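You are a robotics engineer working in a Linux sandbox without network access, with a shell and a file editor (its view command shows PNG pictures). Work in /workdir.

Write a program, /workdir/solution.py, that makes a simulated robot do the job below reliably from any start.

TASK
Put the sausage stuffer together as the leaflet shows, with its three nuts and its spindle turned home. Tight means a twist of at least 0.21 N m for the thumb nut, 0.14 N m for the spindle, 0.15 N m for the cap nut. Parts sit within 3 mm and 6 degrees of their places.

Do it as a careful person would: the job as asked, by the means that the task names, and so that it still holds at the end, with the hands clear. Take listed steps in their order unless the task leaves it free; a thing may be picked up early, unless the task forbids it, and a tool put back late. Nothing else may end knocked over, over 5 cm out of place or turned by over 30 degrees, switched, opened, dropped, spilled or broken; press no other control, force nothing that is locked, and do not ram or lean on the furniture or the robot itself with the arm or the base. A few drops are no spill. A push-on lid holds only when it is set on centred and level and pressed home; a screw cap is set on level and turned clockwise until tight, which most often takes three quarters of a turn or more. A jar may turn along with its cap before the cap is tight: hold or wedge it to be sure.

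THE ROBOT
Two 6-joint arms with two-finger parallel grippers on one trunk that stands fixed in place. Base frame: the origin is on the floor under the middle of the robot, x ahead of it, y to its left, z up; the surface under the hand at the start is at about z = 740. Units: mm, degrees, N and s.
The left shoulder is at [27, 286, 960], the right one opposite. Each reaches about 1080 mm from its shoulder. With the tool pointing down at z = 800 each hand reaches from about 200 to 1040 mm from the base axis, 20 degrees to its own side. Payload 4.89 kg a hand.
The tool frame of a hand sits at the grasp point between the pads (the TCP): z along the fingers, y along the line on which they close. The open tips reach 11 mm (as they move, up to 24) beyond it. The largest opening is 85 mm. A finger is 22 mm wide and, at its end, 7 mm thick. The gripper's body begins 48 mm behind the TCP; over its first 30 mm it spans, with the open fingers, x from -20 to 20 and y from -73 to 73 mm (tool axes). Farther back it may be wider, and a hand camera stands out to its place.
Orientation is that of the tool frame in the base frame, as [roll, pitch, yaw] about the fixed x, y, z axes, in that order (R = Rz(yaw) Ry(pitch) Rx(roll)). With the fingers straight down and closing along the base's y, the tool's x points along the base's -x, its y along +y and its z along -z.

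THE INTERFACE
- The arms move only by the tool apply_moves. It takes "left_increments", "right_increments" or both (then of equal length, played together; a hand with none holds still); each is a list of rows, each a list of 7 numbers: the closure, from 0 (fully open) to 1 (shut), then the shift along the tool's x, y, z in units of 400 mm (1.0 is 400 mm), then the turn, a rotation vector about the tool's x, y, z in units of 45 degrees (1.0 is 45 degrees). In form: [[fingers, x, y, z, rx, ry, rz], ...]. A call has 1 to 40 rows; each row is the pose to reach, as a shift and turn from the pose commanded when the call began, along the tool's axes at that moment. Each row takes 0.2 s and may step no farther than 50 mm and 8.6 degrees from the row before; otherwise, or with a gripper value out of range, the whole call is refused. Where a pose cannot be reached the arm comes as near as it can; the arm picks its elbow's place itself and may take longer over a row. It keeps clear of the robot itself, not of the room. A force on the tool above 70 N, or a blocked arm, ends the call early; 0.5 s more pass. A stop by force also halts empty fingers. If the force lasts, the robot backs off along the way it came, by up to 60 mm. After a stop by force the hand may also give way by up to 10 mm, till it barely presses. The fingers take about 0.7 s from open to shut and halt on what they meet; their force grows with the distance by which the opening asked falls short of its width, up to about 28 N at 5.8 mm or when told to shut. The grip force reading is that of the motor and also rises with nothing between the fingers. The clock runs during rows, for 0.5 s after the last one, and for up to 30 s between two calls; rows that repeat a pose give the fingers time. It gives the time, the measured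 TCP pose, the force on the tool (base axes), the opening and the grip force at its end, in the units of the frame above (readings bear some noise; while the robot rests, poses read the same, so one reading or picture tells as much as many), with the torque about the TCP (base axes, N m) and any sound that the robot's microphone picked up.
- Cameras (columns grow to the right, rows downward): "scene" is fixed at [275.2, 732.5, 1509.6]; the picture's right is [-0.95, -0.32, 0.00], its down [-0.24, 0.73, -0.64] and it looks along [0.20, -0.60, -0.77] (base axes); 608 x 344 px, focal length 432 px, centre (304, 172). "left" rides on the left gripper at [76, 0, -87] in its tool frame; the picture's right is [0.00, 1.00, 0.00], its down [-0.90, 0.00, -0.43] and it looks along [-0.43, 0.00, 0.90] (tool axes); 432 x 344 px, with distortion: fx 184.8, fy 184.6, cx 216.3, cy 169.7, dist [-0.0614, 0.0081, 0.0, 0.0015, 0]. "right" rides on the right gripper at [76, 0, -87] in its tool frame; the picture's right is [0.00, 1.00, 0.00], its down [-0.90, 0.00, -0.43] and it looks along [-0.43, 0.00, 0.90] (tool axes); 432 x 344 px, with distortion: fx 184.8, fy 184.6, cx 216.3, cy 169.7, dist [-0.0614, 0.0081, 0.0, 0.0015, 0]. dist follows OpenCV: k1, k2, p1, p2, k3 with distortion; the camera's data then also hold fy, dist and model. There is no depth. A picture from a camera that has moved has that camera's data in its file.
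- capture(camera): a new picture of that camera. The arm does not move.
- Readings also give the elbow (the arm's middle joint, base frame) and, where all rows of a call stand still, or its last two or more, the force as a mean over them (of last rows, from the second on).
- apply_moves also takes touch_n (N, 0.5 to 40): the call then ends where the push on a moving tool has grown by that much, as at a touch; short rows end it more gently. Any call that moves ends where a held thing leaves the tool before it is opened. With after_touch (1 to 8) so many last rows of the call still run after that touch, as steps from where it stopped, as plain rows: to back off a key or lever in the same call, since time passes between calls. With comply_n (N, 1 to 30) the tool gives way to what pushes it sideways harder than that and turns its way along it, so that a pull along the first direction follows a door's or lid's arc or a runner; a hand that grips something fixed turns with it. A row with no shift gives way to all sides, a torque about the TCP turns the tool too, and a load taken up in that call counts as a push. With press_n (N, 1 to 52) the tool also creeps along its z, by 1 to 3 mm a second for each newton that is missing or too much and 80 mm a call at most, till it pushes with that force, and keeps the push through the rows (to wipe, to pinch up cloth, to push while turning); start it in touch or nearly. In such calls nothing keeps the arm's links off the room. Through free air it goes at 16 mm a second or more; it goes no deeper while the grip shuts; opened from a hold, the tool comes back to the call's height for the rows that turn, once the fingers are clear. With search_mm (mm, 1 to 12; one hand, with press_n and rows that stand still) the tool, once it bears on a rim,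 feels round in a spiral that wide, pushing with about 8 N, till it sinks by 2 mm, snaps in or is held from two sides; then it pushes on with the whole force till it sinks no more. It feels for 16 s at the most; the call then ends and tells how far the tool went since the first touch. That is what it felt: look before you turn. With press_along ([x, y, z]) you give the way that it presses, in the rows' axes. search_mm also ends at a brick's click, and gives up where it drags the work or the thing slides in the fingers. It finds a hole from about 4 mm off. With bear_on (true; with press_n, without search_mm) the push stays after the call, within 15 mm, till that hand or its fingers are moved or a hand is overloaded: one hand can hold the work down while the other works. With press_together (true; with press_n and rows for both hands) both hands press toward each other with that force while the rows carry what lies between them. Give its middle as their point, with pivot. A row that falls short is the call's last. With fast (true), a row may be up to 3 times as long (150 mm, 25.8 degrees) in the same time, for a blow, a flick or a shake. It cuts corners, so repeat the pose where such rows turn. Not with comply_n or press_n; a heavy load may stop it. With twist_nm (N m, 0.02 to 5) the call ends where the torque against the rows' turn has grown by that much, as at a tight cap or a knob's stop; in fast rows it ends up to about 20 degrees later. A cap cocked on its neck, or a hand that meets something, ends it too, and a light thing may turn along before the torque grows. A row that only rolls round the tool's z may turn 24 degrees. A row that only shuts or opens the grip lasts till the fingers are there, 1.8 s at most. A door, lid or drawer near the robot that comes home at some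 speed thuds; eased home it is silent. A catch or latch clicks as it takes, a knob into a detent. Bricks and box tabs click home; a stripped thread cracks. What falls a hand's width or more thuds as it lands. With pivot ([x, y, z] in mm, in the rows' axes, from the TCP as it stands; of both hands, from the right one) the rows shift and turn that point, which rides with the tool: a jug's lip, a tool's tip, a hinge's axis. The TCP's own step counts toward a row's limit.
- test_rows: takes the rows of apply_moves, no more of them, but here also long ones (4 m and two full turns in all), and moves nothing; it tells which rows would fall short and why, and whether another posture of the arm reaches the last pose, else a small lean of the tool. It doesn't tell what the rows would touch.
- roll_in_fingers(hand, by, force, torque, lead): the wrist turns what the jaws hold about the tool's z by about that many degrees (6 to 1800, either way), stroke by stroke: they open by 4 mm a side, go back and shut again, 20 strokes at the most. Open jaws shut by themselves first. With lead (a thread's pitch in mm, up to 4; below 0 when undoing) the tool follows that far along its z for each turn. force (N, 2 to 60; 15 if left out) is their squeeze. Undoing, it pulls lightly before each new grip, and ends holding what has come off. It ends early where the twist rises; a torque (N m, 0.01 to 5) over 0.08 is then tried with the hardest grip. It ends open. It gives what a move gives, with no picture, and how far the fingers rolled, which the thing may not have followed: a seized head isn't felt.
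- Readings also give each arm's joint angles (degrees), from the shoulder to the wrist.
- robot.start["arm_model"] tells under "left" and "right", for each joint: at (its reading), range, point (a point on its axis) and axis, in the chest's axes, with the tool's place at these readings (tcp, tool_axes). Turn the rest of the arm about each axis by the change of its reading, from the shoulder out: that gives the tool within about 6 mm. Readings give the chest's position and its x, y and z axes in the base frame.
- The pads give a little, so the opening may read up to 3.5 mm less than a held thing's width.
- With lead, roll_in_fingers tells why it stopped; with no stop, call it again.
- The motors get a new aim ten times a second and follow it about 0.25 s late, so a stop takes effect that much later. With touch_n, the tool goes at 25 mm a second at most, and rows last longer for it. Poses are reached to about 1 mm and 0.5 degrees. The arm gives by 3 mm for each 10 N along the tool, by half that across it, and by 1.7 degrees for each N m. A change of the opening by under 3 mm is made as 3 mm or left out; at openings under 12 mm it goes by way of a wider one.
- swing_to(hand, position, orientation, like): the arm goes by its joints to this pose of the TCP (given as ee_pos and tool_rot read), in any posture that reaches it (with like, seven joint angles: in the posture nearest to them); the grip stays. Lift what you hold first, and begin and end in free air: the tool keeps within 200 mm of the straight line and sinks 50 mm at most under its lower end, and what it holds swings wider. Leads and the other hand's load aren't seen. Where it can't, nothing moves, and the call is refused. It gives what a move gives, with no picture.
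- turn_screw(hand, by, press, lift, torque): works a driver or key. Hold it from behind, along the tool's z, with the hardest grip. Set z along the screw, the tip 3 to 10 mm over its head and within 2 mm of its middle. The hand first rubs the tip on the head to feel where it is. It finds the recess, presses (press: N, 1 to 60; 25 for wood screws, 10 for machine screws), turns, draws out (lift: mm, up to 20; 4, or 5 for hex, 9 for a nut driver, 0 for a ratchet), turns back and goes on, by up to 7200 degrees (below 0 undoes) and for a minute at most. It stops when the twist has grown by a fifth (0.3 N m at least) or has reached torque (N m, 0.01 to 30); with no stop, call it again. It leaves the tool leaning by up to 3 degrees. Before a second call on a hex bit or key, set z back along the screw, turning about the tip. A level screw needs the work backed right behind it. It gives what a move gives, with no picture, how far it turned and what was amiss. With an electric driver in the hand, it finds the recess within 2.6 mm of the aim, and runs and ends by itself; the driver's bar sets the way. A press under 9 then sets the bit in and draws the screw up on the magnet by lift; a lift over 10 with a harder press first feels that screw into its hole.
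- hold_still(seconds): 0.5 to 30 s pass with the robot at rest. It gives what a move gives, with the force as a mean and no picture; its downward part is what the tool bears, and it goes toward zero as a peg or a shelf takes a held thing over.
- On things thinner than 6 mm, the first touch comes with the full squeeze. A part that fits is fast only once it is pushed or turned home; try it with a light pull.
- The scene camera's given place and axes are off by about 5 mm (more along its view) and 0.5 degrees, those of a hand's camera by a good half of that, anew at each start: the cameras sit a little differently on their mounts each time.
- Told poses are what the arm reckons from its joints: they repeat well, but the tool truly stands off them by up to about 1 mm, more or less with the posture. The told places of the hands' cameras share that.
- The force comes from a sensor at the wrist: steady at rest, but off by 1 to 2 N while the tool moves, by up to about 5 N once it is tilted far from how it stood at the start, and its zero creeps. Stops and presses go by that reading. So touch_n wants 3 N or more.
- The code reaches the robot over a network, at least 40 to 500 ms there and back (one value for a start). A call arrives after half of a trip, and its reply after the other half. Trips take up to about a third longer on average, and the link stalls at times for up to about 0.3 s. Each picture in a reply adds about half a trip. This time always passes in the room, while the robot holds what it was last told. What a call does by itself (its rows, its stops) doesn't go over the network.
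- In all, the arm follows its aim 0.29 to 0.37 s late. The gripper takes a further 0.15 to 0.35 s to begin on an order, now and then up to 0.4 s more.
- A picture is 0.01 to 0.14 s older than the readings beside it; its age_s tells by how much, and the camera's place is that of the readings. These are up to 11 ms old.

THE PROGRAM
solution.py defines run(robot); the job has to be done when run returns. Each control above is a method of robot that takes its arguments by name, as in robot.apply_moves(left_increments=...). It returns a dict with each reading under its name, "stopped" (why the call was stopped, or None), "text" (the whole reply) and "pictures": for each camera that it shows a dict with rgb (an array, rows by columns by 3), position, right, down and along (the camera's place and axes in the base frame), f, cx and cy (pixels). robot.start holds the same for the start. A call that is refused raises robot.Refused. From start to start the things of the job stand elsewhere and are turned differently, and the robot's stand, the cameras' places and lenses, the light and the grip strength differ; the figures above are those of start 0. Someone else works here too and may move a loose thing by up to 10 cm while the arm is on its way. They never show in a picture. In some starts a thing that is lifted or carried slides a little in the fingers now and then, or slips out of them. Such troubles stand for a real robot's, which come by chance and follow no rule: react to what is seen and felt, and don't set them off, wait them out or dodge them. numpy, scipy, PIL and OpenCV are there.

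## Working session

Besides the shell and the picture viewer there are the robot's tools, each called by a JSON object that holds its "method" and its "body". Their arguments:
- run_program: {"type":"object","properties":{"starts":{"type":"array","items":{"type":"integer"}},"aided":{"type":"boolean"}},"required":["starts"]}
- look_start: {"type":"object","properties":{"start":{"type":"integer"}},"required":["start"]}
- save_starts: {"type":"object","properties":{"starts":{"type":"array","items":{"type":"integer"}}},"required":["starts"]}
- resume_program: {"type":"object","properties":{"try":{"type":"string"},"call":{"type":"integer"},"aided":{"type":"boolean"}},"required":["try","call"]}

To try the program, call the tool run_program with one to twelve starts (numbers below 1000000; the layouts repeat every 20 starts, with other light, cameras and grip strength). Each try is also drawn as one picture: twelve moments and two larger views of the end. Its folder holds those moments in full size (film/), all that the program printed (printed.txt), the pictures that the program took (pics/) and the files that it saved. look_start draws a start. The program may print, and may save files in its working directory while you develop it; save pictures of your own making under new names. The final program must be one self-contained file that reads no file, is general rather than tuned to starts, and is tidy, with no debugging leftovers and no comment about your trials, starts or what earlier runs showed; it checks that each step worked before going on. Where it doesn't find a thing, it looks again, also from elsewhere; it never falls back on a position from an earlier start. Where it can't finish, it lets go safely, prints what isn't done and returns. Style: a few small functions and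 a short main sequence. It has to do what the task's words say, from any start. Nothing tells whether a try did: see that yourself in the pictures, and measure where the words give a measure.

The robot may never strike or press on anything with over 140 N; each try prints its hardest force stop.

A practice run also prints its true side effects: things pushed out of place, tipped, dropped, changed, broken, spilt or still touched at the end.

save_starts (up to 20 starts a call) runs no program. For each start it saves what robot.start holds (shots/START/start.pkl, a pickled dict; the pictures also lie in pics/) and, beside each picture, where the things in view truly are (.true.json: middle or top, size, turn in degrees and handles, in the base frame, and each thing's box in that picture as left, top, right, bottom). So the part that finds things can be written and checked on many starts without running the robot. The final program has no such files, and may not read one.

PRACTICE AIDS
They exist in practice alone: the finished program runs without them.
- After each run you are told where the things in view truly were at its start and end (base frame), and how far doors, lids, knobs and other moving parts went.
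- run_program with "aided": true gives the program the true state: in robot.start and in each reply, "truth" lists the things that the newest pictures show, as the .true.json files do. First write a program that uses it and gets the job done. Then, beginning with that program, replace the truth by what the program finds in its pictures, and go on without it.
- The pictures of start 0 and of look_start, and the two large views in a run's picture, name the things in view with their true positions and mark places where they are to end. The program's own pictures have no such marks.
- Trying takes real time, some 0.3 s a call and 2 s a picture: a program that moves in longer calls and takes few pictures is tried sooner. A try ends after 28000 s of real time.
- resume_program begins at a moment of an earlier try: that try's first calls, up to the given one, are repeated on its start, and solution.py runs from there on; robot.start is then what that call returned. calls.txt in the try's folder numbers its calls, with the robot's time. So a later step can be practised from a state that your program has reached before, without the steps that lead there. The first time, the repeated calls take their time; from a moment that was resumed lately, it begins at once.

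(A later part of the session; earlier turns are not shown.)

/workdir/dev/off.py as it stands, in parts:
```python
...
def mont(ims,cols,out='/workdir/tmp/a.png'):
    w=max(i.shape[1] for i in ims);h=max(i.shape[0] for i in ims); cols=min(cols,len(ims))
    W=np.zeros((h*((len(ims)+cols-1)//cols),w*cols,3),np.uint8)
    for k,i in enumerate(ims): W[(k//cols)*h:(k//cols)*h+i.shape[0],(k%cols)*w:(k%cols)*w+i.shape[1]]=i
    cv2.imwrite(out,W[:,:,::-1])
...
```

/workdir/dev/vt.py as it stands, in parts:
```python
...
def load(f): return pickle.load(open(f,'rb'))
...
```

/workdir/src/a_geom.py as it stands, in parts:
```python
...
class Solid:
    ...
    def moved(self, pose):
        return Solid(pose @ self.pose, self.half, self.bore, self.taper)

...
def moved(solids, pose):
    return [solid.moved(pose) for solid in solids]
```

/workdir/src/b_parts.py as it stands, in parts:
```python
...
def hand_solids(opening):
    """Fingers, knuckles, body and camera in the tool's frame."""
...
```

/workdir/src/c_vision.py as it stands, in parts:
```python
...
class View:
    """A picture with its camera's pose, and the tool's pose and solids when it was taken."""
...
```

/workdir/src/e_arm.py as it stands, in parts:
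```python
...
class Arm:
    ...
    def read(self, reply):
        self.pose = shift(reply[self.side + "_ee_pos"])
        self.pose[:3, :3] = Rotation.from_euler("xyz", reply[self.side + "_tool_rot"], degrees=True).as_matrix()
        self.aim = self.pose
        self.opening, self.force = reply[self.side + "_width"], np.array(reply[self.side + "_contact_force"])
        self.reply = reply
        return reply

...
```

{"method": "run_program", "body": {"starts": [0,1,2,3,4,5,6,7,8,9,10,11], "aided": true}}

```text
start 0: the program ran to its end; ended at 21 s after 17 calls; force stops 0; side effects: none; picture: runs/015_start0/film.png
truly, at the start (base frame, mm): stuffer stand middle [567.0, 108.0, 833.0], turned -19.0 degrees; sealing ring middle [495.0, 435.0, 754.0], turned -90.0 degrees; filled barrel middle [627.0, 414.0, 786.0], turned -166.0 degrees; piston middle [477.0, -126.0, 763.0], turned -89.0 degrees; barrel cover middle [667.0, -125.0, 755.0], turned -89.0 degrees; yoke middle [619.0, -286.0, 752.0], turned 1.0 degrees; hand grip middle [570.0, -120.0, 752.0], turned -89.0 degrees; stuffing tube middle [633.0, 311.0, 764.0], turned -90.0 degrees; locking clip middle [495.0, 310.0, 773.0], turned -90.0 degrees; thumb nut middle [623.0, -214.0, 750.0], turned 16.0 degrees; thumb nut middle [444.0, -251.0, 750.0], turned 88.0 degrees; spindle middle [573.0, -199.0, 793.0], turned -89.0 degrees; cap nut middle [678.0, -215.0, 752.0], turned -89.0 degrees; salt shaker middle [850.0, -670.0, 898.0], turned -90.0 degrees; barrel tray middle [580.0, 375.0, 752.0], turned -90.0 degrees; spindle tray middle [573.0, -194.0, 753.0], turned -89.0 degrees
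truly, at the end (base frame, mm): stuffer stand middle [567.0, 108.0, 833.0], turned -19.0 degrees; sealing ring middle [495.0, 435.0, 754.0], turned -90.0 degrees; filled barrel middle [627.0, 414.0, 786.0], turned -166.0 degrees; piston middle [477.0, -126.0, 763.0], turned -89.0 degrees; barrel cover middle [667.0, -125.0, 755.0], turned -89.0 degrees; yoke middle [619.0, -286.0, 752.0], turned 1.0 degrees; hand grip middle [570.0, -120.0, 752.0], turned -89.0 degrees; stuffing tube middle [633.0, 311.0, 764.0], turned -90.0 degrees; locking clip middle [495.0, 310.0, 773.0], turned -90.0 degrees; thumb nut middle [623.0, -214.0, 750.0], turned 16.0 degrees; thumb nut middle [444.0, -251.0, 750.0], turned 88.0 degrees; spindle middle [573.0, -199.0, 793.0], turned -89.0 degrees; barrel tray middle [580.0, 375.0, 752.0], turned -90.0 degrees; spindle tray middle [573.0, -194.0, 753.0], turned -89.0 degrees

start 1: the program ran to its end; ended at 24 s after 17 calls; force stops 0; side effects: none; picture: runs/015_start1/film.png
truly, at the start (base frame, mm): stuffer stand middle [502.0, 184.0, 833.0], turned -73.0 degrees; sealing ring middle [435.0, 537.0, 754.0], turned -87.0 degrees; filled barrel middle [561.0, 515.0, 786.0], turned -106.0 degrees; piston middle [435.0, -15.0, 763.0], turned -90.0 degrees; barrel cover middle [625.0, -17.0, 755.0], turned -90.0 degrees; yoke middle [600.0, -252.0, 748.0], turned 174.0 degrees; hand grip middle [528.0, -11.0, 752.0], turned -90.0 degrees; stuffing tube middle [580.0, 421.0, 764.0], turned -87.0 degrees; locking clip middle [442.0, 413.0, 773.0], turned -87.0 degrees; thumb nut middle [447.0, -96.0, 750.0], turned -17.0 degrees; thumb nut middle [459.0, -184.0, 750.0], turned 24.0 degrees; spindle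 middle [662.0, -95.0, 759.0], turned -177.0 degrees; cap nut middle [605.0, -116.0, 752.0], turned 162.0 degrees; spindle tray middle [530.0, -85.0, 753.0], turned -90.0 degrees; barrel tray middle [523.0, 482.0, 752.0], turned -87.0 degrees; sausage stuffer leaflet middle [814.0, 174.0, 873.0], turned -93.0 degrees
truly, at the end (base frame, mm): stuffer stand middle [502.0, 184.0, 833.0], turned -73.0 degrees; sealing ring middle [435.0, 537.0, 754.0], turned -87.0 degrees; filled barrel middle [561.0, 515.0, 786.0], turned -106.0 degrees; piston middle [435.0, -15.0, 763.0], turned -90.0 degrees; barrel cover middle [625.0, -17.0, 755.0], turned -90.0 degrees; yoke middle [600.0, -252.0, 748.0], turned 174.0 degrees; hand grip middle [528.0, -11.0, 752.0], turned -90.0 degrees; stuffing tube middle [580.0, 421.0, 764.0], turned -87.0 degrees; locking clip middle [442.0, 413.0, 773.0], turned -87.0 degrees; thumb nut middle [447.0, -96.0, 750.0], turned -17.0 degrees; thumb nut middle [459.0, -184.0, 750.0], turned 24.0 degrees; spindle middle [662.0, -95.0, 759.0], turned -177.0 degrees; cap nut middle [605.0, -116.0, 752.0], turned 162.0 degrees; barrel tray middle [523.0, 482.0, 752.0], turned -87.0 degrees; spindle tray middle [530.0, -85.0, 753.0], turned -90.0 degrees

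start 2: the program ran to its end; ended at 27 s after 17 calls; force stops 0; side effects: none; picture: runs/015_start2/film.png
truly, at the start (base frame, mm): stuffer stand middle [436.0, 59.0, 833.0], turned 24.0 degrees; sealing ring middle [345.0, 385.0, 754.0], turned -90.0 degrees; filled barrel middle [500.0, 385.0, 786.0], turned -90.0 degrees; piston middle [323.0, -153.0, 763.0], turned -87.0 degrees; barrel cover middle [513.0, -144.0, 755.0], turned -87.0 degrees; yoke middle [472.0, -307.0, 752.0], turned 4.0 degrees; hand grip middle [416.0, -144.0, 752.0], turned -87.0 degrees; stuffing tube middle [495.0, 239.0, 757.0], turned -148.0 degrees; locking clip middle [345.0, 260.0, 773.0], turned -90.0 degrees; thumb nut middle [319.0, -249.0, 750.0], turned -87.0 degrees; thumb nut middle [344.0, -345.0, 750.0], turned 168.0 degrees; spindle middle [412.0, -255.0, 756.0], turned -100.0 degrees; cap nut middle [567.0, -226.0, 752.0], turned 138.0 degrees; sausage stuffer leaflet middle [723.0, 6.0, 873.0], turned -86.0 degrees; salt shaker middle [700.0, -720.0, 898.0], turned -90.0 degrees; spindle tray middle [422.0, -218.0, 753.0], turned -87.0 degrees
truly, at the end (base frame, mm): stuffer stand middle [436.0, 59.0, 833.0], turned 24.0 degrees; sealing ring middle [345.0, 385.0, 754.0], turned -90.0 degrees; filled barrel middle [500.0, 385.0, 786.0], turned -90.0 degrees; piston middle [323.0, -153.0, 763.0], turned -87.0 degrees; barrel cover middle [513.0, -144.0, 755.0], turned -87.0 degrees; yoke middle [472.0, -307.0, 752.0], turned 4.0 degrees; hand grip middle [416.0, -144.0, 752.0], turned -87.0 degrees; stuffing tube middle [495.0, 239.0, 757.0], turned -148.0 degrees; locking clip middle [345.0, 260.0, 773.0], turned -90.0 degrees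; thumb nut middle [319.0, -249.0, 750.0], turned -87.0 degrees; thumb nut middle [344.0, -345.0, 750.0], turned 168.0 degrees; spindle middle [412.0, -255.0, 756.0], turned -100.0 degrees; cap nut middle [567.0, -226.0, 752.0], turned 138.0 degrees; barrel tray middle [430.0, 325.0, 752.0], turned -90.0 degrees; spindle tray middle [422.0, -218.0, 753.0], turned -87.0 degrees; sausage stuffer leaflet middle [723.0, 6.0, 873.0], turned -86.0 degrees

start 3: the program ran to its end; ended at 22 s after 17 calls; force stops 0; side effects: none; picture: runs/015_start3/film.png
truly, at the start (base frame, mm): stuffer stand middle [604.0, 190.0, 833.0], turned -82.0 degrees; sealing ring middle [473.0, 546.0, 754.0], turned -83.0 degrees; filled barrel middle [583.0, 522.0, 786.0], turned 22.0 degrees; piston middle [476.0, -12.0, 763.0], turned -91.0 degrees; barrel cover middle [666.0, -16.0, 755.0], turned -91.0 degrees; yoke middle [614.0, -176.0, 752.0], turned -1.0 degrees; hand grip middle [569.0, -9.0, 752.0], turned -91.0 degrees; stuffing tube middle [643.0, 396.0, 761.0], turned 3.0 degrees; locking clip middle [489.0, 422.0, 773.0], turned -83.0 degrees; thumb nut middle [499.0, -113.0, 750.0], turned -64.0 degrees; thumb nut middle [497.0, -204.0, 750.0], turned 135.0 degrees; spindle middle [425.0, -81.0, 759.0], turned 12.0 degrees; cap nut middle [633.0, -118.0, 752.0], turned 128.0 degrees; spindle tray middle [571.0, -83.0, 753.0], turned -91.0 degrees; barrel tray middle [565.0, 497.0, 752.0], turned -83.0 degrees; sausage stuffer leaflet middle [866.0, 215.0, 873.0], turned -92.0 degrees
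truly, at the end (base frame, mm): stuffer stand middle [604.0, 190.0, 833.0], turned -82.0 degrees; sealing ring middle [473.0, 546.0, 754.0], turned -83.0 degrees; filled barrel middle [583.0, 522.0, 786.0], turned 22.0 degrees; piston middle [476.0, -12.0, 763.0], turned -91.0 degrees; barrel cover middle [666.0, -16.0, 755.0], turned -91.0 degrees; yoke middle [614.0, -176.0, 752.0], turned -1.0 degrees; hand grip middle [569.0, -9.0, 752.0], turned -91.0 degrees; stuffing tube middle [643.0, 396.0, 761.0], turned 3.0 degrees; locking clip middle [489.0, 422.0, 773.0], turned -83.0 degrees; thumb nut middle [499.0, -113.0, 750.0], turned -64.0 degrees; thumb nut middle [497.0, -204.0, 750.0], turned 135.0 degrees; spindle middle [425.0, -81.0, 759.0], turned 12.0 degrees; cap nut middle [633.0, -118.0, 752.0], turned 128.0 degrees; barrel tray middle [565.0, 497.0, 752.0], turned -83.0 degrees; spindle tray middle [571.0, -83.0, 753.0], turned -91.0 degrees

start 4: the program ran to its end; ended at 21 s after 17 calls; force stops 0; side effects: none; picture: runs/015_start4/film.png
truly, at the start (base frame, mm): stuffer stand middle [463.0, 136.0, 833.0], turned 21.0 degrees; sealing ring middle [345.0, 485.0, 754.0], turned -90.0 degrees; filled barrel middle [502.0, 446.0, 786.0], turned 63.0 degrees; piston middle [335.0, -66.0, 763.0], turned -92.0 degrees; barrel cover middle [524.0, -76.0, 755.0], turned -92.0 degrees; yoke middle [468.0, -234.0, 752.0], turned -2.0 degrees; hand grip middle [428.0, -66.0, 752.0], turned -92.0 degrees; stuffing tube middle [476.0, 302.0, 761.0], turned 53.0 degrees; locking clip middle [345.0, 360.0, 773.0], turned -90.0 degrees; thumb nut middle [292.0, -154.0, 750.0], turned -179.0 degrees; thumb nut middle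 [346.0, -250.0, 750.0], turned 14.0 degrees; spindle middle [359.0, -142.0, 756.0], turned 143.0 degrees; cap nut middle [558.0, -159.0, 752.0], turned 6.0 degrees; sausage stuffer leaflet middle [722.0, 179.0, 873.0], turned -93.0 degrees; spindle tray middle [427.0, -140.0, 753.0], turned -92.0 degrees; barrel tray middle [430.0, 425.0, 752.0], turned -90.0 degrees
truly, at the end (base frame, mm): stuffer stand middle [463.0, 136.0, 833.0], turned 21.0 degrees; sealing ring middle [345.0, 485.0, 754.0], turned -90.0 degrees; filled barrel middle [502.0, 446.0, 786.0], turned 63.0 degrees; piston middle [335.0, -66.0, 763.0], turned -92.0 degrees; barrel cover middle [524.0, -76.0, 755.0], turned -92.0 degrees; yoke middle [468.0, -234.0, 752.0], turned -2.0 degrees; hand grip middle [428.0, -66.0, 752.0], turned -92.0 degrees; stuffing tube middle [476.0, 302.0, 761.0], turned 53.0 degrees; locking clip middle [345.0, 360.0, 773.0], turned -90.0 degrees; thumb nut middle [292.0, -154.0, 750.0], turned -179.0 degrees; thumb nut middle [346.0, -250.0, 750.0], turned 14.0 degrees; spindle middle [359.0, -142.0, 756.0], turned 143.0 degrees; cap nut middle [558.0, -159.0, 752.0], turned 6.0 degrees; barrel tray middle [430.0, 425.0, 752.0], turned -90.0 degrees; spindle tray middle [427.0, -140.0, 753.0], turned -92.0 degrees; sausage stuffer leaflet middle [722.0, 179.0, 873.0], turned -93.0 degrees

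start 5: the program ran to its end; ended at 20 s after 17 calls; force stops 0; side effects: none; picture: runs/015_start5/film.png
truly, at the start (base frame, mm): stuffer stand middle [580.0, 97.0, 833.0], turned 26.0 degrees; sealing ring middle [495.0, 435.0, 754.0], turned -90.0 degrees; filled barrel middle [636.0, 446.0, 786.0], turned -72.0 degrees; piston middle [485.0, -115.0, 763.0], turned -90.0 degrees; barrel cover middle [688.0, -90.0, 755.0], turned 9.0 degrees; yoke middle [579.0, -371.0, 748.0], turned -172.0 degrees; hand grip middle [578.0, -111.0, 752.0], turned -90.0 degrees; stuffing tube middle [576.0, 319.0, 757.0], turned -42.0 degrees; locking clip middle [495.0, 310.0, 773.0], turned -90.0 degrees; thumb nut middle [509.0, -222.0, 750.0], turned -45.0 degrees; thumb nut middle [452.0, -273.0, 750.0], turned -171.0 degrees; spindle middle [585.0, -218.0, 756.0], turned 0.0 degrees; cap nut middle [682.0, -170.0, 752.0], turned -13.0 degrees; sausage stuffer leaflet middle [856.0, 117.0, 873.0], turned -89.0 degrees; barrel tray middle [580.0, 375.0, 752.0], turned -90.0 degrees; spindle tray middle [580.0, -184.0, 753.0], turned -90.0 degrees
truly, at the end (base frame, mm): stuffer stand middle [580.0, 97.0, 833.0], turned 26.0 degrees; sealing ring middle [495.0, 435.0, 754.0], turned -90.0 degrees; filled barrel middle [636.0, 446.0, 786.0], turned -72.0 degrees; piston middle [485.0, -115.0, 763.0], turned -90.0 degrees; barrel cover middle [688.0, -90.0, 755.0], turned 9.0 degrees; yoke middle [579.0, -371.0, 748.0], turned -172.0 degrees; hand grip middle [578.0, -111.0, 752.0], turned -90.0 degrees; stuffing tube middle [576.0, 319.0, 757.0], turned -42.0 degrees; locking clip middle [495.0, 310.0, 773.0], turned -90.0 degrees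; thumb nut middle [509.0, -222.0, 750.0], turned -45.0 degrees; thumb nut middle [452.0, -273.0, 750.0], turned -171.0 degrees; spindle middle [585.0, -218.0, 756.0], turned 0.0 degrees; cap nut middle [682.0, -170.0, 752.0], turned -13.0 degrees; barrel tray middle [580.0, 375.0, 752.0], turned -90.0 degrees; spindle tray middle [580.0, -184.0, 753.0], turned -90.0 degrees

start 6: the program ran to its end; ended at 24 s after 17 calls; force stops 0; side effects: none; picture: runs/015_start6/film.png
truly, at the start (base frame, mm): stuffer stand middle [471.0, 237.0, 833.0], turned -105.0 degrees; sealing ring middle [395.0, 585.0, 754.0], turned -90.0 degrees; filled barrel middle [508.0, 572.0, 786.0], turned -66.0 degrees; piston middle [368.0, 30.0, 763.0], turned -91.0 degrees; barrel cover middle [558.0, 25.0, 755.0], turned -91.0 degrees; yoke middle [506.0, -134.0, 752.0], turned -1.0 degrees; hand grip middle [461.0, 32.0, 752.0], turned -91.0 degrees; stuffing tube middle [533.0, 461.0, 764.0], turned -90.0 degrees; locking clip middle [395.0, 460.0, 773.0], turned -90.0 degrees; thumb nut middle [357.0, -65.0, 750.0], turned -91.0 degrees; thumb nut middle [328.0, -161.0, 750.0], turned 54.0 degrees; spindle middle [409.0, -79.0, 756.0], turned 16.0 degrees; cap nut middle [533.0, -69.0, 752.0], turned 49.0 degrees; sausage stuffer leaflet middle [765.0, 279.0, 873.0], turned -92.0 degrees; spindle tray middle [462.0, -42.0, 753.0], turned -91.0 degrees; barrel tray middle [480.0, 525.0, 752.0], turned -90.0 degrees
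truly, at the end (base frame, mm): stuffer stand middle [471.0, 237.0, 833.0], turned -105.0 degrees; sealing ring middle [395.0, 585.0, 754.0], turned -90.0 degrees; filled barrel middle [508.0, 572.0, 786.0], turned -66.0 degrees; piston middle [368.0, 30.0, 763.0], turned -91.0 degrees; barrel cover middle [558.0, 25.0, 755.0], turned -91.0 degrees; yoke middle [506.0, -134.0, 752.0], turned -1.0 degrees; hand grip middle [461.0, 32.0, 752.0], turned -91.0 degrees; stuffing tube middle [533.0, 461.0, 764.0], turned -90.0 degrees; locking clip middle [395.0, 460.0, 773.0], turned -90.0 degrees; thumb nut middle [357.0, -65.0, 750.0], turned -91.0 degrees; thumb nut middle [328.0, -161.0, 750.0], turned 54.0 degrees; spindle middle [409.0, -79.0, 756.0], turned 16.0 degrees; cap nut middle [533.0, -69.0, 752.0], turned 49.0 degrees; spindle tray middle [462.0, -42.0, 753.0], turned -91.0 degrees; barrel tray middle [480.0, 525.0, 752.0], turned -90.0 degrees

start 7: the program ran to its end; ended at 25 s after 17 calls; force stops 0; side effects: none; picture: runs/015_start7/film.png
truly, at the start (base frame, mm): stuffer stand middle [523.0, 38.0, 833.0], turned 37.0 degrees; sealing ring middle [436.0, 398.0, 754.0], turned -88.0 degrees; filled barrel middle [562.0, 370.0, 786.0], turned 21.0 degrees; piston middle [425.0, -171.0, 763.0], turned -91.0 degrees; barrel cover middle [615.0, -178.0, 755.0], turned -91.0 degrees; yoke middle [587.0, -346.0, 752.0], turned -171.0 degrees; hand grip middle [518.0, -170.0, 752.0], turned -91.0 degrees; stuffing tube middle [579.0, 280.0, 764.0], turned -87.0 degrees; locking clip middle [441.0, 273.0, 773.0], turned -88.0 degrees; thumb nut middle [413.0, -266.0, 750.0], turned -91.0 degrees; thumb nut middle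 [388.0, -360.0, 750.0], turned -139.0 degrees; spindle middle [506.0, -277.0, 756.0], turned -105.0 degrees; cap nut middle [563.0, -259.0, 752.0], turned -11.0 degrees; sausage stuffer leaflet middle [821.0, 81.0, 873.0], turned -93.0 degrees; spindle tray middle [518.0, -244.0, 753.0], turned -91.0 degrees; barrel tray middle [523.0, 341.0, 752.0], turned -88.0 degrees
truly, at the end (base frame, mm): stuffer stand middle [523.0, 38.0, 833.0], turned 37.0 degrees; sealing ring middle [436.0, 398.0, 754.0], turned -88.0 degrees; filled barrel middle [562.0, 370.0, 786.0], turned 21.0 degrees; piston middle [425.0, -171.0, 763.0], turned -91.0 degrees; barrel cover middle [615.0, -178.0, 755.0], turned -91.0 degrees; yoke middle [587.0, -346.0, 752.0], turned -171.0 degrees; hand grip middle [518.0, -170.0, 752.0], turned -91.0 degrees; stuffing tube middle [579.0, 280.0, 764.0], turned -87.0 degrees; locking clip middle [441.0, 273.0, 773.0], turned -88.0 degrees; thumb nut middle [413.0, -266.0, 750.0], turned -91.0 degrees; thumb nut middle [388.0, -360.0, 750.0], turned -139.0 degrees; spindle middle [506.0, -277.0, 756.0], turned -105.0 degrees; cap nut middle [563.0, -259.0, 752.0], turned -11.0 degrees; barrel tray middle [523.0, 341.0, 752.0], turned -88.0 degrees; spindle tray middle [518.0, -244.0, 753.0], turned -91.0 degrees

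start 8: the program ran to its end; ended at 23 s after 17 calls; force stops 0; side effects: none; picture: runs/015_start8/film.png
truly, at the start (base frame, mm): stuffer stand middle [428.0, 214.0, 833.0], turned -176.0 degrees; sealing ring middle [343.0, 549.0, 754.0], turned -91.0 degrees; filled barrel middle [498.0, 545.0, 786.0], turned -91.0 degrees; piston middle [317.0, -24.0, 763.0], turned -87.0 degrees; barrel cover middle [507.0, -16.0, 755.0], turned -87.0 degrees; yoke middle [466.0, -178.0, 752.0], turned 3.0 degrees; hand grip middle [410.0, -15.0, 752.0], turned -87.0 degrees; stuffing tube middle [418.0, 426.0, 757.0], turned 0.0 degrees; locking clip middle [339.0, 424.0, 773.0], turned -91.0 degrees; thumb nut middle [341.0, -113.0, 750.0], turned -93.0 degrees; thumb nut middle [285.0, -147.0, 750.0], turned -55.0 degrees; spindle middle [464.0, -97.0, 756.0], turned 37.0 degrees; cap nut middle [522.0, -105.0, 752.0], turned -87.0 degrees; sausage stuffer leaflet middle [723.0, 144.0, 873.0], turned -89.0 degrees; spindle tray middle [416.0, -89.0, 753.0], turned -87.0 degrees
truly, at the end (base frame, mm): stuffer stand middle [428.0, 214.0, 833.0], turned -176.0 degrees; sealing ring middle [343.0, 549.0, 754.0], turned -91.0 degrees; filled barrel middle [498.0, 545.0, 786.0], turned -91.0 degrees; piston middle [317.0, -24.0, 763.0], turned -87.0 degrees; barrel cover middle [507.0, -16.0, 755.0], turned -87.0 degrees; yoke middle [466.0, -178.0, 752.0], turned 3.0 degrees; hand grip middle [410.0, -15.0, 752.0], turned -87.0 degrees; stuffing tube middle [418.0, 426.0, 757.0], turned 0.0 degrees; locking clip middle [339.0, 424.0, 773.0], turned -91.0 degrees; thumb nut middle [341.0, -113.0, 750.0], turned -93.0 degrees; thumb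 nut middle [285.0, -147.0, 750.0], turned -55.0 degrees; spindle middle [464.0, -97.0, 756.0], turned 37.0 degrees; cap nut middle [522.0, -105.0, 752.0], turned -87.0 degrees; barrel tray middle [426.0, 487.0, 752.0], turned -91.0 degrees; spindle tray middle [416.0, -89.0, 753.0], turned -87.0 degrees; sausage stuffer leaflet middle [723.0, 144.0, 873.0], turned -89.0 degrees

start 9: the program ran to its end; ended at 20 s after 17 calls; force stops 0; side effects: none; picture: runs/015_start9/film.png
truly, at the start (base frame, mm): stuffer stand middle [555.0, 135.0, 833.0], turned -77.0 degrees; sealing ring middle [445.0, 485.0, 754.0], turned -90.0 degrees; filled barrel middle [579.0, 489.0, 786.0], turned -29.0 degrees; piston middle [417.0, -71.0, 763.0], turned -88.0 degrees; barrel cover middle [607.0, -68.0, 755.0], turned -88.0 degrees; yoke middle [561.0, -229.0, 752.0], turned 2.0 degrees; hand grip middle [510.0, -65.0, 752.0], turned -88.0 degrees; stuffing tube middle [589.0, 316.0, 761.0], turned -12.0 degrees; locking clip middle [445.0, 360.0, 773.0], turned -90.0 degrees; thumb nut middle [419.0, -156.0, 750.0], turned -39.0 degrees; thumb nut middle [403.0, -248.0, 750.0], turned 165.0 degrees; spindle middle [526.0, -178.0, 756.0], turned -142.0 degrees; cap nut middle [658.0, -157.0, 752.0], turned 81.0 degrees; sausage stuffer leaflet middle [823.0, 191.0, 873.0], turned -92.0 degrees; barrel tray middle [530.0, 425.0, 752.0], turned -90.0 degrees; spindle tray middle [514.0, -139.0, 753.0], turned -88.0 degrees
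truly, at the end (base frame, mm): stuffer stand middle [555.0, 135.0, 833.0], turned -77.0 degrees; sealing ring middle [445.0, 485.0, 754.0], turned -90.0 degrees; filled barrel middle [579.0, 489.0, 786.0], turned -29.0 degrees; piston middle [417.0, -71.0, 763.0], turned -88.0 degrees; barrel cover middle [607.0, -68.0, 755.0], turned -88.0 degrees; yoke middle [561.0, -229.0, 752.0], turned 2.0 degrees; hand grip middle [510.0, -65.0, 752.0], turned -88.0 degrees; stuffing tube middle [589.0, 316.0, 761.0], turned -12.0 degrees; locking clip middle [445.0, 360.0, 773.0], turned -90.0 degrees; thumb nut middle [419.0, -156.0, 750.0], turned -39.0 degrees; thumb nut middle [403.0, -248.0, 750.0], turned 165.0 degrees; spindle middle [526.0, -178.0, 756.0], turned -142.0 degrees; cap nut middle [658.0, -157.0, 752.0], turned 81.0 degrees; barrel tray middle [530.0, 425.0, 752.0], turned -90.0 degrees; spindle tray middle [514.0, -139.0, 753.0], turned -88.0 degrees

start 10: the program ran to its end; ended at 19 s after 17 calls; force stops 0; side effects: none; picture: runs/015_start10/film.png
truly, at the start (base frame, mm): stuffer stand middle [508.0, 122.0, 833.0], turned -100.0 degrees; sealing ring middle [445.0, 485.0, 754.0], turned -90.0 degrees; filled barrel middle [575.0, 493.0, 786.0], turned -30.0 degrees; piston middle [422.0, -80.0, 763.0], turned -87.0 degrees; barrel cover middle [612.0, -71.0, 755.0], turned -87.0 degrees; yoke middle [571.0, -233.0, 752.0], turned 3.0 degrees; hand grip middle [515.0, -70.0, 752.0], turned -87.0 degrees; stuffing tube middle [591.0, 354.0, 757.0], turned 39.0 degrees; locking clip middle [445.0, 360.0, 773.0], turned -90.0 degrees; thumb nut middle [566.0, -164.0, 750.0], turned 24.0 degrees; thumb nut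 middle [425.0, -259.0, 750.0], turned 59.0 degrees; spindle middle [471.0, -164.0, 756.0], turned 162.0 degrees; cap nut middle [392.0, -178.0, 752.0], turned 90.0 degrees; sausage stuffer leaflet middle [815.0, 130.0, 873.0], turned -90.0 degrees; barrel tray middle [530.0, 425.0, 752.0], turned -90.0 degrees; salt shaker middle [800.0, -620.0, 898.0], turned -90.0 degrees
truly, at the end (base frame, mm): stuffer stand middle [508.0, 122.0, 833.0], turned -100.0 degrees; sealing ring middle [445.0, 485.0, 754.0], turned -90.0 degrees; filled barrel middle [575.0, 493.0, 786.0], turned -30.0 degrees; piston middle [422.0, -80.0, 763.0], turned -87.0 degrees; barrel cover middle [612.0, -71.0, 755.0], turned -87.0 degrees; yoke middle [571.0, -233.0, 752.0], turned 3.0 degrees; hand grip middle [515.0, -70.0, 752.0], turned -87.0 degrees; stuffing tube middle [591.0, 354.0, 757.0], turned 39.0 degrees; locking clip middle [445.0, 360.0, 773.0], turned -90.0 degrees; thumb nut middle [566.0, -164.0, 750.0], turned 24.0 degrees; thumb nut middle [425.0, -259.0, 750.0], turned 59.0 degrees; spindle middle [471.0, -164.0, 756.0], turned 162.0 degrees; cap nut middle [392.0, -178.0, 752.0], turned 90.0 degrees; barrel tray middle [530.0, 425.0, 752.0], turned -90.0 degrees; spindle tray middle [521.0, -144.0, 753.0], turned -87.0 degrees

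start 11: the program ran to its end; ended at 24 s after 17 calls; force stops 0; side effects: none; picture: runs/015_start11/film.png
truly, at the start (base frame, mm): stuffer stand middle [516.0, 94.0, 833.0], turned -81.0 degrees; sealing ring middle [445.0, 435.0, 754.0], turned -90.0 degrees; filled barrel middle [600.0, 435.0, 786.0], turned -90.0 degrees; piston middle [435.0, -115.0, 763.0], turned -90.0 degrees; barrel cover middle [645.0, -115.0, 755.0], turned 79.0 degrees; yoke middle [575.0, -277.0, 752.0], turned 0.0 degrees; hand grip middle [528.0, -111.0, 752.0], turned -90.0 degrees; stuffing tube middle [585.0, 252.0, 760.0], turned -63.0 degrees; locking clip middle [445.0, 310.0, 773.0], turned -90.0 degrees; thumb nut middle [461.0, -232.0, 750.0], turned -177.0 degrees; thumb nut middle [451.0, -304.0, 750.0], turned -96.0 degrees; spindle middle [384.0, -208.0, 758.0], turned 19.0 degrees; cap nut middle [634.0, -229.0, 752.0], turned -52.0 degrees; salt shaker middle [800.0, -670.0, 898.0], turned -90.0 degrees; sausage stuffer leaflet middle [823.0, 202.0, 873.0], turned -91.0 degrees; spindle tray middle [530.0, -185.0, 753.0], turned -90.0 degrees
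truly, at the end (base frame, mm): stuffer stand middle [516.0, 94.0, 833.0], turned -81.0 degrees; sealing ring middle [445.0, 435.0, 754.0], turned -90.0 degrees; filled barrel middle [600.0, 435.0, 786.0], turned -90.0 degrees; piston middle [435.0, -115.0, 763.0], turned -90.0 degrees; barrel cover middle [645.0, -115.0, 755.0], turned 79.0 degrees; yoke middle [575.0, -277.0, 752.0], turned 0.0 degrees; hand grip middle [528.0, -111.0, 752.0], turned -90.0 degrees; stuffing tube middle [585.0, 252.0, 760.0], turned -63.0 degrees; locking clip middle [445.0, 310.0, 773.0], turned -90.0 degrees; thumb nut middle [461.0, -232.0, 750.0], turned -177.0 degrees; thumb nut middle [451.0, -304.0, 750.0], turned -96.0 degrees; spindle middle [384.0, -208.0, 758.0], turned 19.0 degrees; cap nut middle [634.0, -229.0, 752.0], turned -52.0 degrees; barrel tray middle [530.0, 375.0, 752.0], turned -90.0 degrees; spindle tray middle [530.0, -185.0, 753.0], turned -90.0 degrees
```

{"method": "run_program", "body": {"starts": [32,33,34,35,36,37,38,39], "aided": true}}

```text
start 32: the program ran to its end; ended at 22 s after 17 calls; force stops 0; side effects: none; picture: runs/016_start32/film.png
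truly, at the start (base frame, mm): stuffer stand middle [467.0, 80.0, 833.0], turned -97.0 degrees; sealing ring middle [339.0, 439.0, 754.0], turned -87.0 degrees; filled barrel middle [464.0, 437.0, 786.0], turned 43.0 degrees; piston middle [335.0, -115.0, 763.0], turned -90.0 degrees; barrel cover middle [525.0, -117.0, 755.0], turned -90.0 degrees; yoke middle [475.0, -277.0, 752.0], turned 0.0 degrees; hand grip middle [428.0, -111.0, 752.0], turned -90.0 degrees; stuffing tube middle [483.0, 322.0, 764.0], turned -87.0 degrees; locking clip middle [345.0, 314.0, 773.0], turned -87.0 degrees; thumb nut middle [481.0, -224.0, 750.0], turned -146.0 degrees; thumb nut middle [356.0, -282.0, 750.0], turned 129.0 degrees; spindle middle [399.0, -230.0, 756.0], turned -3.0 degrees; cap nut middle [312.0, -215.0, 752.0], turned 43.0 degrees; sausage stuffer leaflet middle [723.0, 114.0, 873.0], turned -91.0 degrees; spindle tray middle [430.0, -185.0, 753.0], turned -90.0 degrees; salt shaker middle [700.0, -670.0, 898.0], turned -90.0 degrees
truly, at the end (base frame, mm): stuffer stand middle [467.0, 80.0, 833.0], turned -97.0 degrees; sealing ring middle [339.0, 439.0, 754.0], turned -87.0 degrees; filled barrel middle [464.0, 437.0, 786.0], turned 43.0 degrees; piston middle [335.0, -115.0, 763.0], turned -90.0 degrees; barrel cover middle [525.0, -117.0, 755.0], turned -90.0 degrees; yoke middle [475.0, -277.0, 752.0], turned 0.0 degrees; hand grip middle [428.0, -111.0, 752.0], turned -90.0 degrees; stuffing tube middle [483.0, 322.0, 764.0], turned -87.0 degrees; locking clip middle [345.0, 314.0, 773.0], turned -87.0 degrees; thumb nut middle [481.0, -224.0, 750.0], turned -146.0 degrees; thumb nut middle [356.0, -282.0, 750.0], turned 129.0 degrees; spindle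 middle [399.0, -230.0, 756.0], turned -3.0 degrees; cap nut middle [312.0, -215.0, 752.0], turned 43.0 degrees; barrel tray middle [427.0, 383.0, 752.0], turned -87.0 degrees; spindle tray middle [430.0, -185.0, 753.0], turned -90.0 degrees; sausage stuffer leaflet middle [723.0, 114.0, 873.0], turned -91.0 degrees

start 33: the program ran to its end; ended at 22 s after 17 calls; force stops 0; side effects: none; picture: runs/016_start33/film.png
truly, at the start (base frame, mm): stuffer stand middle [589.0, 36.0, 833.0], turned -23.0 degrees; sealing ring middle [487.0, 390.0, 754.0], turned -87.0 degrees; filled barrel middle [610.0, 393.0, 786.0], turned 27.0 degrees; piston middle [485.0, -165.0, 763.0], turned -90.0 degrees; barrel cover middle [675.0, -167.0, 755.0], turned -90.0 degrees; yoke middle [654.0, -339.0, 752.0], turned 1.0 degrees; hand grip middle [578.0, -161.0, 752.0], turned -90.0 degrees; stuffing tube middle [631.0, 273.0, 764.0], turned -87.0 degrees; locking clip middle [493.0, 265.0, 773.0], turned -87.0 degrees; thumb nut middle [543.0, -266.0, 750.0], turned 111.0 degrees; thumb nut middle [460.0, -333.0, 750.0], turned 20.0 degrees; spindle middle [412.0, -157.0, 758.0], turned 178.0 degrees; cap nut middle [649.0, -245.0, 752.0], turned 42.0 degrees; spindle tray middle [580.0, -235.0, 753.0], turned -90.0 degrees; salt shaker middle [850.0, -720.0, 898.0], turned -90.0 degrees; sausage stuffer leaflet middle [871.0, 133.0, 873.0], turned -86.0 degrees
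truly, at the end (base frame, mm): stuffer stand middle [589.0, 36.0, 833.0], turned -23.0 degrees; sealing ring middle [487.0, 390.0, 754.0], turned -87.0 degrees; filled barrel middle [610.0, 393.0, 786.0], turned 27.0 degrees; piston middle [485.0, -165.0, 763.0], turned -90.0 degrees; barrel cover middle [675.0, -167.0, 755.0], turned -90.0 degrees; yoke middle [654.0, -339.0, 752.0], turned 1.0 degrees; hand grip middle [578.0, -161.0, 752.0], turned -90.0 degrees; stuffing tube middle [631.0, 273.0, 764.0], turned -87.0 degrees; locking clip middle [493.0, 265.0, 773.0], turned -87.0 degrees; thumb nut middle [543.0, -266.0, 750.0], turned 111.0 degrees; thumb nut middle [460.0, -333.0, 750.0], turned 20.0 degrees; spindle middle [412.0, -157.0, 758.0], turned 178.0 degrees; cap nut middle [649.0, -245.0, 752.0], turned 42.0 degrees; barrel tray middle [574.0, 334.0, 752.0], turned -87.0 degrees; spindle tray middle [580.0, -235.0, 753.0], turned -90.0 degrees

start 34: the program ran to its end; ended at 29 s after 17 calls; force stops 0; side effects: none; picture: runs/016_start34/film.png
truly, at the start (base frame, mm): stuffer stand middle [442.0, 193.0, 833.0], turned 88.0 degrees; sealing ring middle [337.0, 544.0, 754.0], turned -90.0 degrees; filled barrel middle [485.0, 512.0, 786.0], turned -38.0 degrees; piston middle [335.0, -15.0, 763.0], turned -90.0 degrees; barrel cover middle [525.0, -17.0, 755.0], turned -90.0 degrees; yoke middle [436.0, -270.0, 748.0], turned -162.0 degrees; hand grip middle [428.0, -11.0, 752.0], turned -90.0 degrees; stuffing tube middle [490.0, 387.0, 757.0], turned -137.0 degrees; locking clip middle [337.0, 419.0, 773.0], turned -90.0 degrees; thumb nut middle [461.0, -109.0, 750.0], turned -158.0 degrees; thumb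 nut middle [354.0, -170.0, 750.0], turned -153.0 degrees; spindle middle [261.0, -108.0, 758.0], turned -174.0 degrees; cap nut middle [573.0, -107.0, 752.0], turned -33.0 degrees; sausage stuffer leaflet middle [718.0, 128.0, 873.0], turned -92.0 degrees; spindle tray middle [430.0, -85.0, 753.0], turned -90.0 degrees; barrel tray middle [422.0, 484.0, 752.0], turned -90.0 degrees
truly, at the end (base frame, mm): stuffer stand middle [442.0, 193.0, 833.0], turned 88.0 degrees; sealing ring middle [337.0, 544.0, 754.0], turned -90.0 degrees; filled barrel middle [485.0, 512.0, 786.0], turned -38.0 degrees; piston middle [335.0, -15.0, 763.0], turned -90.0 degrees; barrel cover middle [525.0, -17.0, 755.0], turned -90.0 degrees; yoke middle [436.0, -270.0, 748.0], turned -162.0 degrees; hand grip middle [428.0, -11.0, 752.0], turned -90.0 degrees; stuffing tube middle [490.0, 387.0, 757.0], turned -137.0 degrees; locking clip middle [337.0, 419.0, 773.0], turned -90.0 degrees; thumb nut middle [461.0, -109.0, 750.0], turned -158.0 degrees; thumb nut middle [354.0, -170.0, 750.0], turned -153.0 degrees; spindle middle [261.0, -108.0, 758.0], turned -174.0 degrees; cap nut middle [573.0, -107.0, 752.0], turned -33.0 degrees; barrel tray middle [422.0, 484.0, 752.0], turned -90.0 degrees; spindle tray middle [430.0, -85.0, 753.0], turned -90.0 degrees; sausage stuffer leaflet middle [718.0, 128.0, 873.0], turned -92.0 degrees

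start 35: the program ran to its end; ended at 24 s after 17 calls; force stops 0; side effects: none; picture: runs/016_start35/film.png
truly, at the start (base frame, mm): stuffer stand middle [458.0, 89.0, 833.0], turned -21.0 degrees; sealing ring middle [338.0, 434.0, 754.0], turned -93.0 degrees; filled barrel middle [447.0, 432.0, 786.0], turned -20.0 degrees; piston middle [320.0, -134.0, 763.0], turned -89.0 degrees; barrel cover middle [520.0, -133.0, 755.0], turned 1.0 degrees; yoke middle [463.0, -293.0, 752.0], turned 1.0 degrees; hand grip middle [413.0, -128.0, 752.0], turned -89.0 degrees; stuffing tube middle [487.0, 295.0, 757.0], turned 18.0 degrees; locking clip middle [331.0, 309.0, 773.0], turned -93.0 degrees; thumb nut middle [318.0, -212.0, 750.0], turned 6.0 degrees; thumb nut middle [303.0, -311.0, 750.0], turned -34.0 degrees; spindle middle [433.0, -232.0, 756.0], turned 38.0 degrees; cap nut middle [522.0, -222.0, 752.0], turned -89.0 degrees; sausage stuffer leaflet middle [710.0, 191.0, 873.0], turned -88.0 degrees; salt shaker middle [700.0, -670.0, 898.0], turned -90.0 degrees; barrel tray middle [420.0, 369.0, 752.0], turned -93.0 degrees
truly, at the end (base frame, mm): stuffer stand middle [458.0, 89.0, 833.0], turned -21.0 degrees; sealing ring middle [338.0, 434.0, 754.0], turned -93.0 degrees; filled barrel middle [447.0, 432.0, 786.0], turned -20.0 degrees; piston middle [320.0, -134.0, 763.0], turned -89.0 degrees; barrel cover middle [520.0, -133.0, 755.0], turned 1.0 degrees; yoke middle [463.0, -293.0, 752.0], turned 1.0 degrees; hand grip middle [413.0, -128.0, 752.0], turned -89.0 degrees; stuffing tube middle [487.0, 295.0, 757.0], turned 18.0 degrees; locking clip middle [331.0, 309.0, 773.0], turned -93.0 degrees; thumb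 nut middle [318.0, -212.0, 750.0], turned 6.0 degrees; thumb nut middle [303.0, -311.0, 750.0], turned -34.0 degrees; spindle middle [433.0, -232.0, 756.0], turned 38.0 degrees; cap nut middle [522.0, -222.0, 752.0], turned -89.0 degrees; barrel tray middle [420.0, 369.0, 752.0], turned -93.0 degrees; spindle tray middle [416.0, -202.0, 753.0], turned -89.0 degrees; sausage stuffer leaflet middle [710.0, 191.0, 873.0], turned -88.0 degrees

start 36: the program ran to its end; ended at 21 s after 17 calls; force stops 0; side effects: none; picture: runs/016_start36/film.png
truly, at the start (base frame, mm): stuffer stand middle [461.0, 256.0, 833.0], turned -73.0 degrees; sealing ring middle [345.0, 585.0, 754.0], turned -90.0 degrees; filled barrel middle [475.0, 553.0, 786.0], turned -109.0 degrees; piston middle [325.0, 46.0, 763.0], turned -90.0 degrees; barrel cover middle [515.0, 44.0, 755.0], turned -90.0 degrees; yoke middle [467.0, -224.0, 748.0], turned 176.0 degrees; hand grip middle [418.0, 50.0, 752.0], turned -90.0 degrees; stuffing tube middle [483.0, 461.0, 764.0], turned -90.0 degrees; locking clip middle [345.0, 460.0, 773.0], turned -90.0 degrees; thumb nut middle [316.0, -49.0, 750.0], turned -90.0 degrees; thumb nut middle [284.0, -116.0, 750.0], turned -13.0 degrees; spindle middle [378.0, -54.0, 756.0], turned -174.0 degrees; cap nut middle [546.0, -31.0, 752.0], turned -50.0 degrees; sausage stuffer leaflet middle [723.0, 339.0, 873.0], turned -95.0 degrees; barrel tray middle [430.0, 525.0, 752.0], turned -90.0 degrees; spindle tray middle [421.0, -24.0, 753.0], turned -90.0 degrees
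truly, at the end (base frame, mm): stuffer stand middle [461.0, 256.0, 833.0], turned -73.0 degrees; sealing ring middle [345.0, 585.0, 754.0], turned -90.0 degrees; filled barrel middle [475.0, 553.0, 786.0], turned -109.0 degrees; piston middle [325.0, 46.0, 763.0], turned -90.0 degrees; barrel cover middle [515.0, 44.0, 755.0], turned -90.0 degrees; yoke middle [467.0, -224.0, 748.0], turned 176.0 degrees; hand grip middle [418.0, 50.0, 752.0], turned -90.0 degrees; stuffing tube middle [483.0, 461.0, 764.0], turned -90.0 degrees; locking clip middle [345.0, 460.0, 773.0], turned -90.0 degrees; thumb nut middle [316.0, -49.0, 750.0], turned -90.0 degrees; thumb nut middle [284.0, -116.0, 750.0], turned -13.0 degrees; spindle middle [378.0, -54.0, 756.0], turned -174.0 degrees; cap nut middle [546.0, -31.0, 752.0], turned -50.0 degrees; spindle tray middle [421.0, -24.0, 753.0], turned -90.0 degrees; barrel tray middle [430.0, 525.0, 752.0], turned -90.0 degrees; sausage stuffer leaflet middle [723.0, 339.0, 873.0], turned -95.0 degrees

start 37: the program ran to its end; ended at 19 s after 17 calls; force stops 0; side effects: none; picture: runs/016_start37/film.png
truly, at the start (base frame, mm): stuffer stand middle [415.0, 132.0, 833.0], turned -31.0 degrees; sealing ring middle [395.0, 485.0, 754.0], turned -90.0 degrees; filled barrel middle [570.0, 481.0, 786.0], turned -72.0 degrees; piston middle [385.0, -65.0, 763.0], turned -90.0 degrees; barrel cover middle [575.0, -67.0, 755.0], turned -90.0 degrees; yoke middle [525.0, -227.0, 752.0], turned 0.0 degrees; hand grip middle [478.0, -61.0, 752.0], turned -90.0 degrees; stuffing tube middle [533.0, 361.0, 764.0], turned -90.0 degrees; locking clip middle [395.0, 360.0, 773.0], turned -90.0 degrees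; thumb nut middle [338.0, -137.0, 750.0], turned 149.0 degrees; thumb nut middle [375.0, -226.0, 750.0], turned -90.0 degrees; spindle middle [439.0, -164.0, 756.0], turned -68.0 degrees; cap nut middle [563.0, -142.0, 752.0], turned 17.0 degrees; sausage stuffer leaflet middle [766.0, 203.0, 873.0], turned -90.0 degrees; barrel tray middle [480.0, 425.0, 752.0], turned -90.0 degrees; spindle tray middle [480.0, -135.0, 753.0], turned -90.0 degrees
truly, at the end (base frame, mm): stuffer stand middle [415.0, 132.0, 833.0], turned -31.0 degrees; sealing ring middle [395.0, 485.0, 754.0], turned -90.0 degrees; filled barrel middle [570.0, 481.0, 786.0], turned -72.0 degrees; piston middle [385.0, -65.0, 763.0], turned -90.0 degrees; barrel cover middle [575.0, -67.0, 755.0], turned -90.0 degrees; yoke middle [525.0, -227.0, 752.0], turned 0.0 degrees; hand grip middle [478.0, -61.0, 752.0], turned -90.0 degrees; stuffing tube middle [533.0, 361.0, 764.0], turned -90.0 degrees; locking clip middle [395.0, 360.0, 773.0], turned -90.0 degrees; thumb nut middle [338.0, -137.0, 750.0], turned 149.0 degrees; thumb nut middle [375.0, -226.0, 750.0], turned -90.0 degrees; spindle middle [439.0, -164.0, 756.0], turned -68.0 degrees; cap nut middle [563.0, -142.0, 752.0], turned 17.0 degrees; barrel tray middle [480.0, 425.0, 752.0], turned -90.0 degrees; spindle tray middle [480.0, -135.0, 753.0], turned -90.0 degrees; sausage stuffer leaflet middle [766.0, 203.0, 873.0], turned -90.0 degrees

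start 38: the program ran to its end; ended at 23 s after 17 calls; force stops 0; side effects: none; picture: runs/016_start38/film.png
truly, at the start (base frame, mm): stuffer stand middle [621.0, 127.0, 833.0], turned 74.0 degrees; sealing ring middle [495.0, 485.0, 754.0], turned -90.0 degrees; filled barrel middle [640.0, 442.0, 786.0], turned -18.0 degrees; piston middle [482.0, -79.0, 763.0], turned -91.0 degrees; barrel cover middle [671.0, -85.0, 755.0], turned -91.0 degrees; yoke middle [619.0, -244.0, 752.0], turned -1.0 degrees; hand grip middle [575.0, -77.0, 752.0], turned -91.0 degrees; stuffing tube middle [658.0, 249.0, 753.0], turned -67.0 degrees; locking clip middle [495.0, 360.0, 773.0], turned -90.0 degrees; thumb nut middle [641.0, -167.0, 750.0], turned -2.0 degrees; thumb nut middle [498.0, -259.0, 750.0], turned -80.0 degrees; spindle middle [502.0, -157.0, 756.0], turned 30.0 degrees; cap nut middle [703.0, -174.0, 752.0], turned -4.0 degrees; salt shaker middle [850.0, -620.0, 898.0], turned -90.0 degrees; spindle tray middle [575.0, -151.0, 753.0], turned -91.0 degrees; shaker tray middle [940.0, -690.0, 874.0], turned -90.0 degrees
truly, at the end (base frame, mm): stuffer stand middle [621.0, 127.0, 833.0], turned 74.0 degrees; sealing ring middle [495.0, 485.0, 754.0], turned -90.0 degrees; filled barrel middle [640.0, 442.0, 786.0], turned -18.0 degrees; piston middle [482.0, -79.0, 763.0], turned -91.0 degrees; barrel cover middle [671.0, -85.0, 755.0], turned -91.0 degrees; yoke middle [619.0, -244.0, 752.0], turned -1.0 degrees; hand grip middle [575.0, -77.0, 752.0], turned -91.0 degrees; stuffing tube middle [658.0, 249.0, 753.0], turned -67.0 degrees; locking clip middle [495.0, 360.0, 773.0], turned -90.0 degrees; thumb nut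 middle [641.0, -167.0, 750.0], turned -2.0 degrees; thumb nut middle [498.0, -259.0, 750.0], turned -80.0 degrees; spindle middle [502.0, -157.0, 756.0], turned 30.0 degrees; cap nut middle [703.0, -174.0, 752.0], turned -4.0 degrees; barrel tray middle [580.0, 425.0, 752.0], turned -90.0 degrees; spindle tray middle [575.0, -151.0, 753.0], turned -91.0 degrees

start 39: the program ran to its end; ended at 19 s after 17 calls; force stops 0; side effects: none; picture: runs/016_start39/film.png
truly, at the start (base frame, mm): stuffer stand middle [622.0, 142.0, 833.0], turned -72.0 degrees; sealing ring middle [496.0, 499.0, 754.0], turned -90.0 degrees; filled barrel middle [673.0, 496.0, 786.0], turned -125.0 degrees; piston middle [482.0, -79.0, 763.0], turned -95.0 degrees; barrel cover middle [671.0, -98.0, 755.0], turned -95.0 degrees; yoke middle [607.0, -253.0, 752.0], turned -5.0 degrees; hand grip middle [575.0, -83.0, 752.0], turned -95.0 degrees; stuffing tube middle [635.0, 375.0, 764.0], turned -90.0 degrees; locking clip middle [496.0, 374.0, 773.0], turned -90.0 degrees; thumb nut middle [464.0, -173.0, 750.0], turned -95.0 degrees; thumb nut middle [450.0, -231.0, 750.0], turned -143.0 degrees; spindle middle [570.0, -162.0, 793.0], turned -95.0 degrees; cap nut middle [619.0, -167.0, 752.0], turned -6.0 degrees; spindle tray middle [570.0, -157.0, 753.0], turned -95.0 degrees; barrel tray middle [581.0, 439.0, 752.0], turned -90.0 degrees; sausage stuffer leaflet middle [873.0, 178.0, 873.0], turned -90.0 degrees
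truly, at the end (base frame, mm): stuffer stand middle [622.0, 142.0, 833.0], turned -72.0 degrees; sealing ring middle [496.0, 499.0, 754.0], turned -90.0 degrees; filled barrel middle [673.0, 496.0, 786.0], turned -125.0 degrees; piston middle [482.0, -79.0, 763.0], turned -95.0 degrees; barrel cover middle [671.0, -98.0, 755.0], turned -95.0 degrees; yoke middle [607.0, -253.0, 752.0], turned -5.0 degrees; hand grip middle [575.0, -83.0, 752.0], turned -95.0 degrees; stuffing tube middle [635.0, 375.0, 764.0], turned -90.0 degrees; locking clip middle [496.0, 374.0, 773.0], turned -90.0 degrees; thumb nut middle [464.0, -173.0, 750.0], turned -95.0 degrees; thumb nut middle [450.0, -231.0, 750.0], turned -143.0 degrees; spindle middle [570.0, -162.0, 793.0], turned -95.0 degrees; cap nut middle [619.0, -167.0, 752.0], turned -6.0 degrees; barrel tray middle [581.0, 439.0, 752.0], turned -90.0 degrees; spindle tray middle [570.0, -157.0, 753.0], turned -95.0 degrees
```

```bash
cd /workdir && cat > dev/sv.py <<'E'
exec(open('/workdir/dev/off.py').read())
def survey_data(s):
    f=glob.glob('/workdir/runs/01[56]_start%d/survey.pkl'%s)[0]; out,T=pickle.load(open(f,'rb'))
    return [View(o['pic'],np.zeros(6),o['pose'],moved(hand_solids(o['w'])[:-2],o['pose'])) for o in out],T
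STARTS=list(range(12))+list(range(32,40))
E
python3 - <<'P'
exec(open('/workdir/dev/sv.py').read())
ims=[]
for s in STARTS[:10]:
    V,T=survey_data(s); ims+= [V[3].rgb[:260],V[4].rgb[:260]]
mont(ims,4)
P
```

```text
(no output)
```

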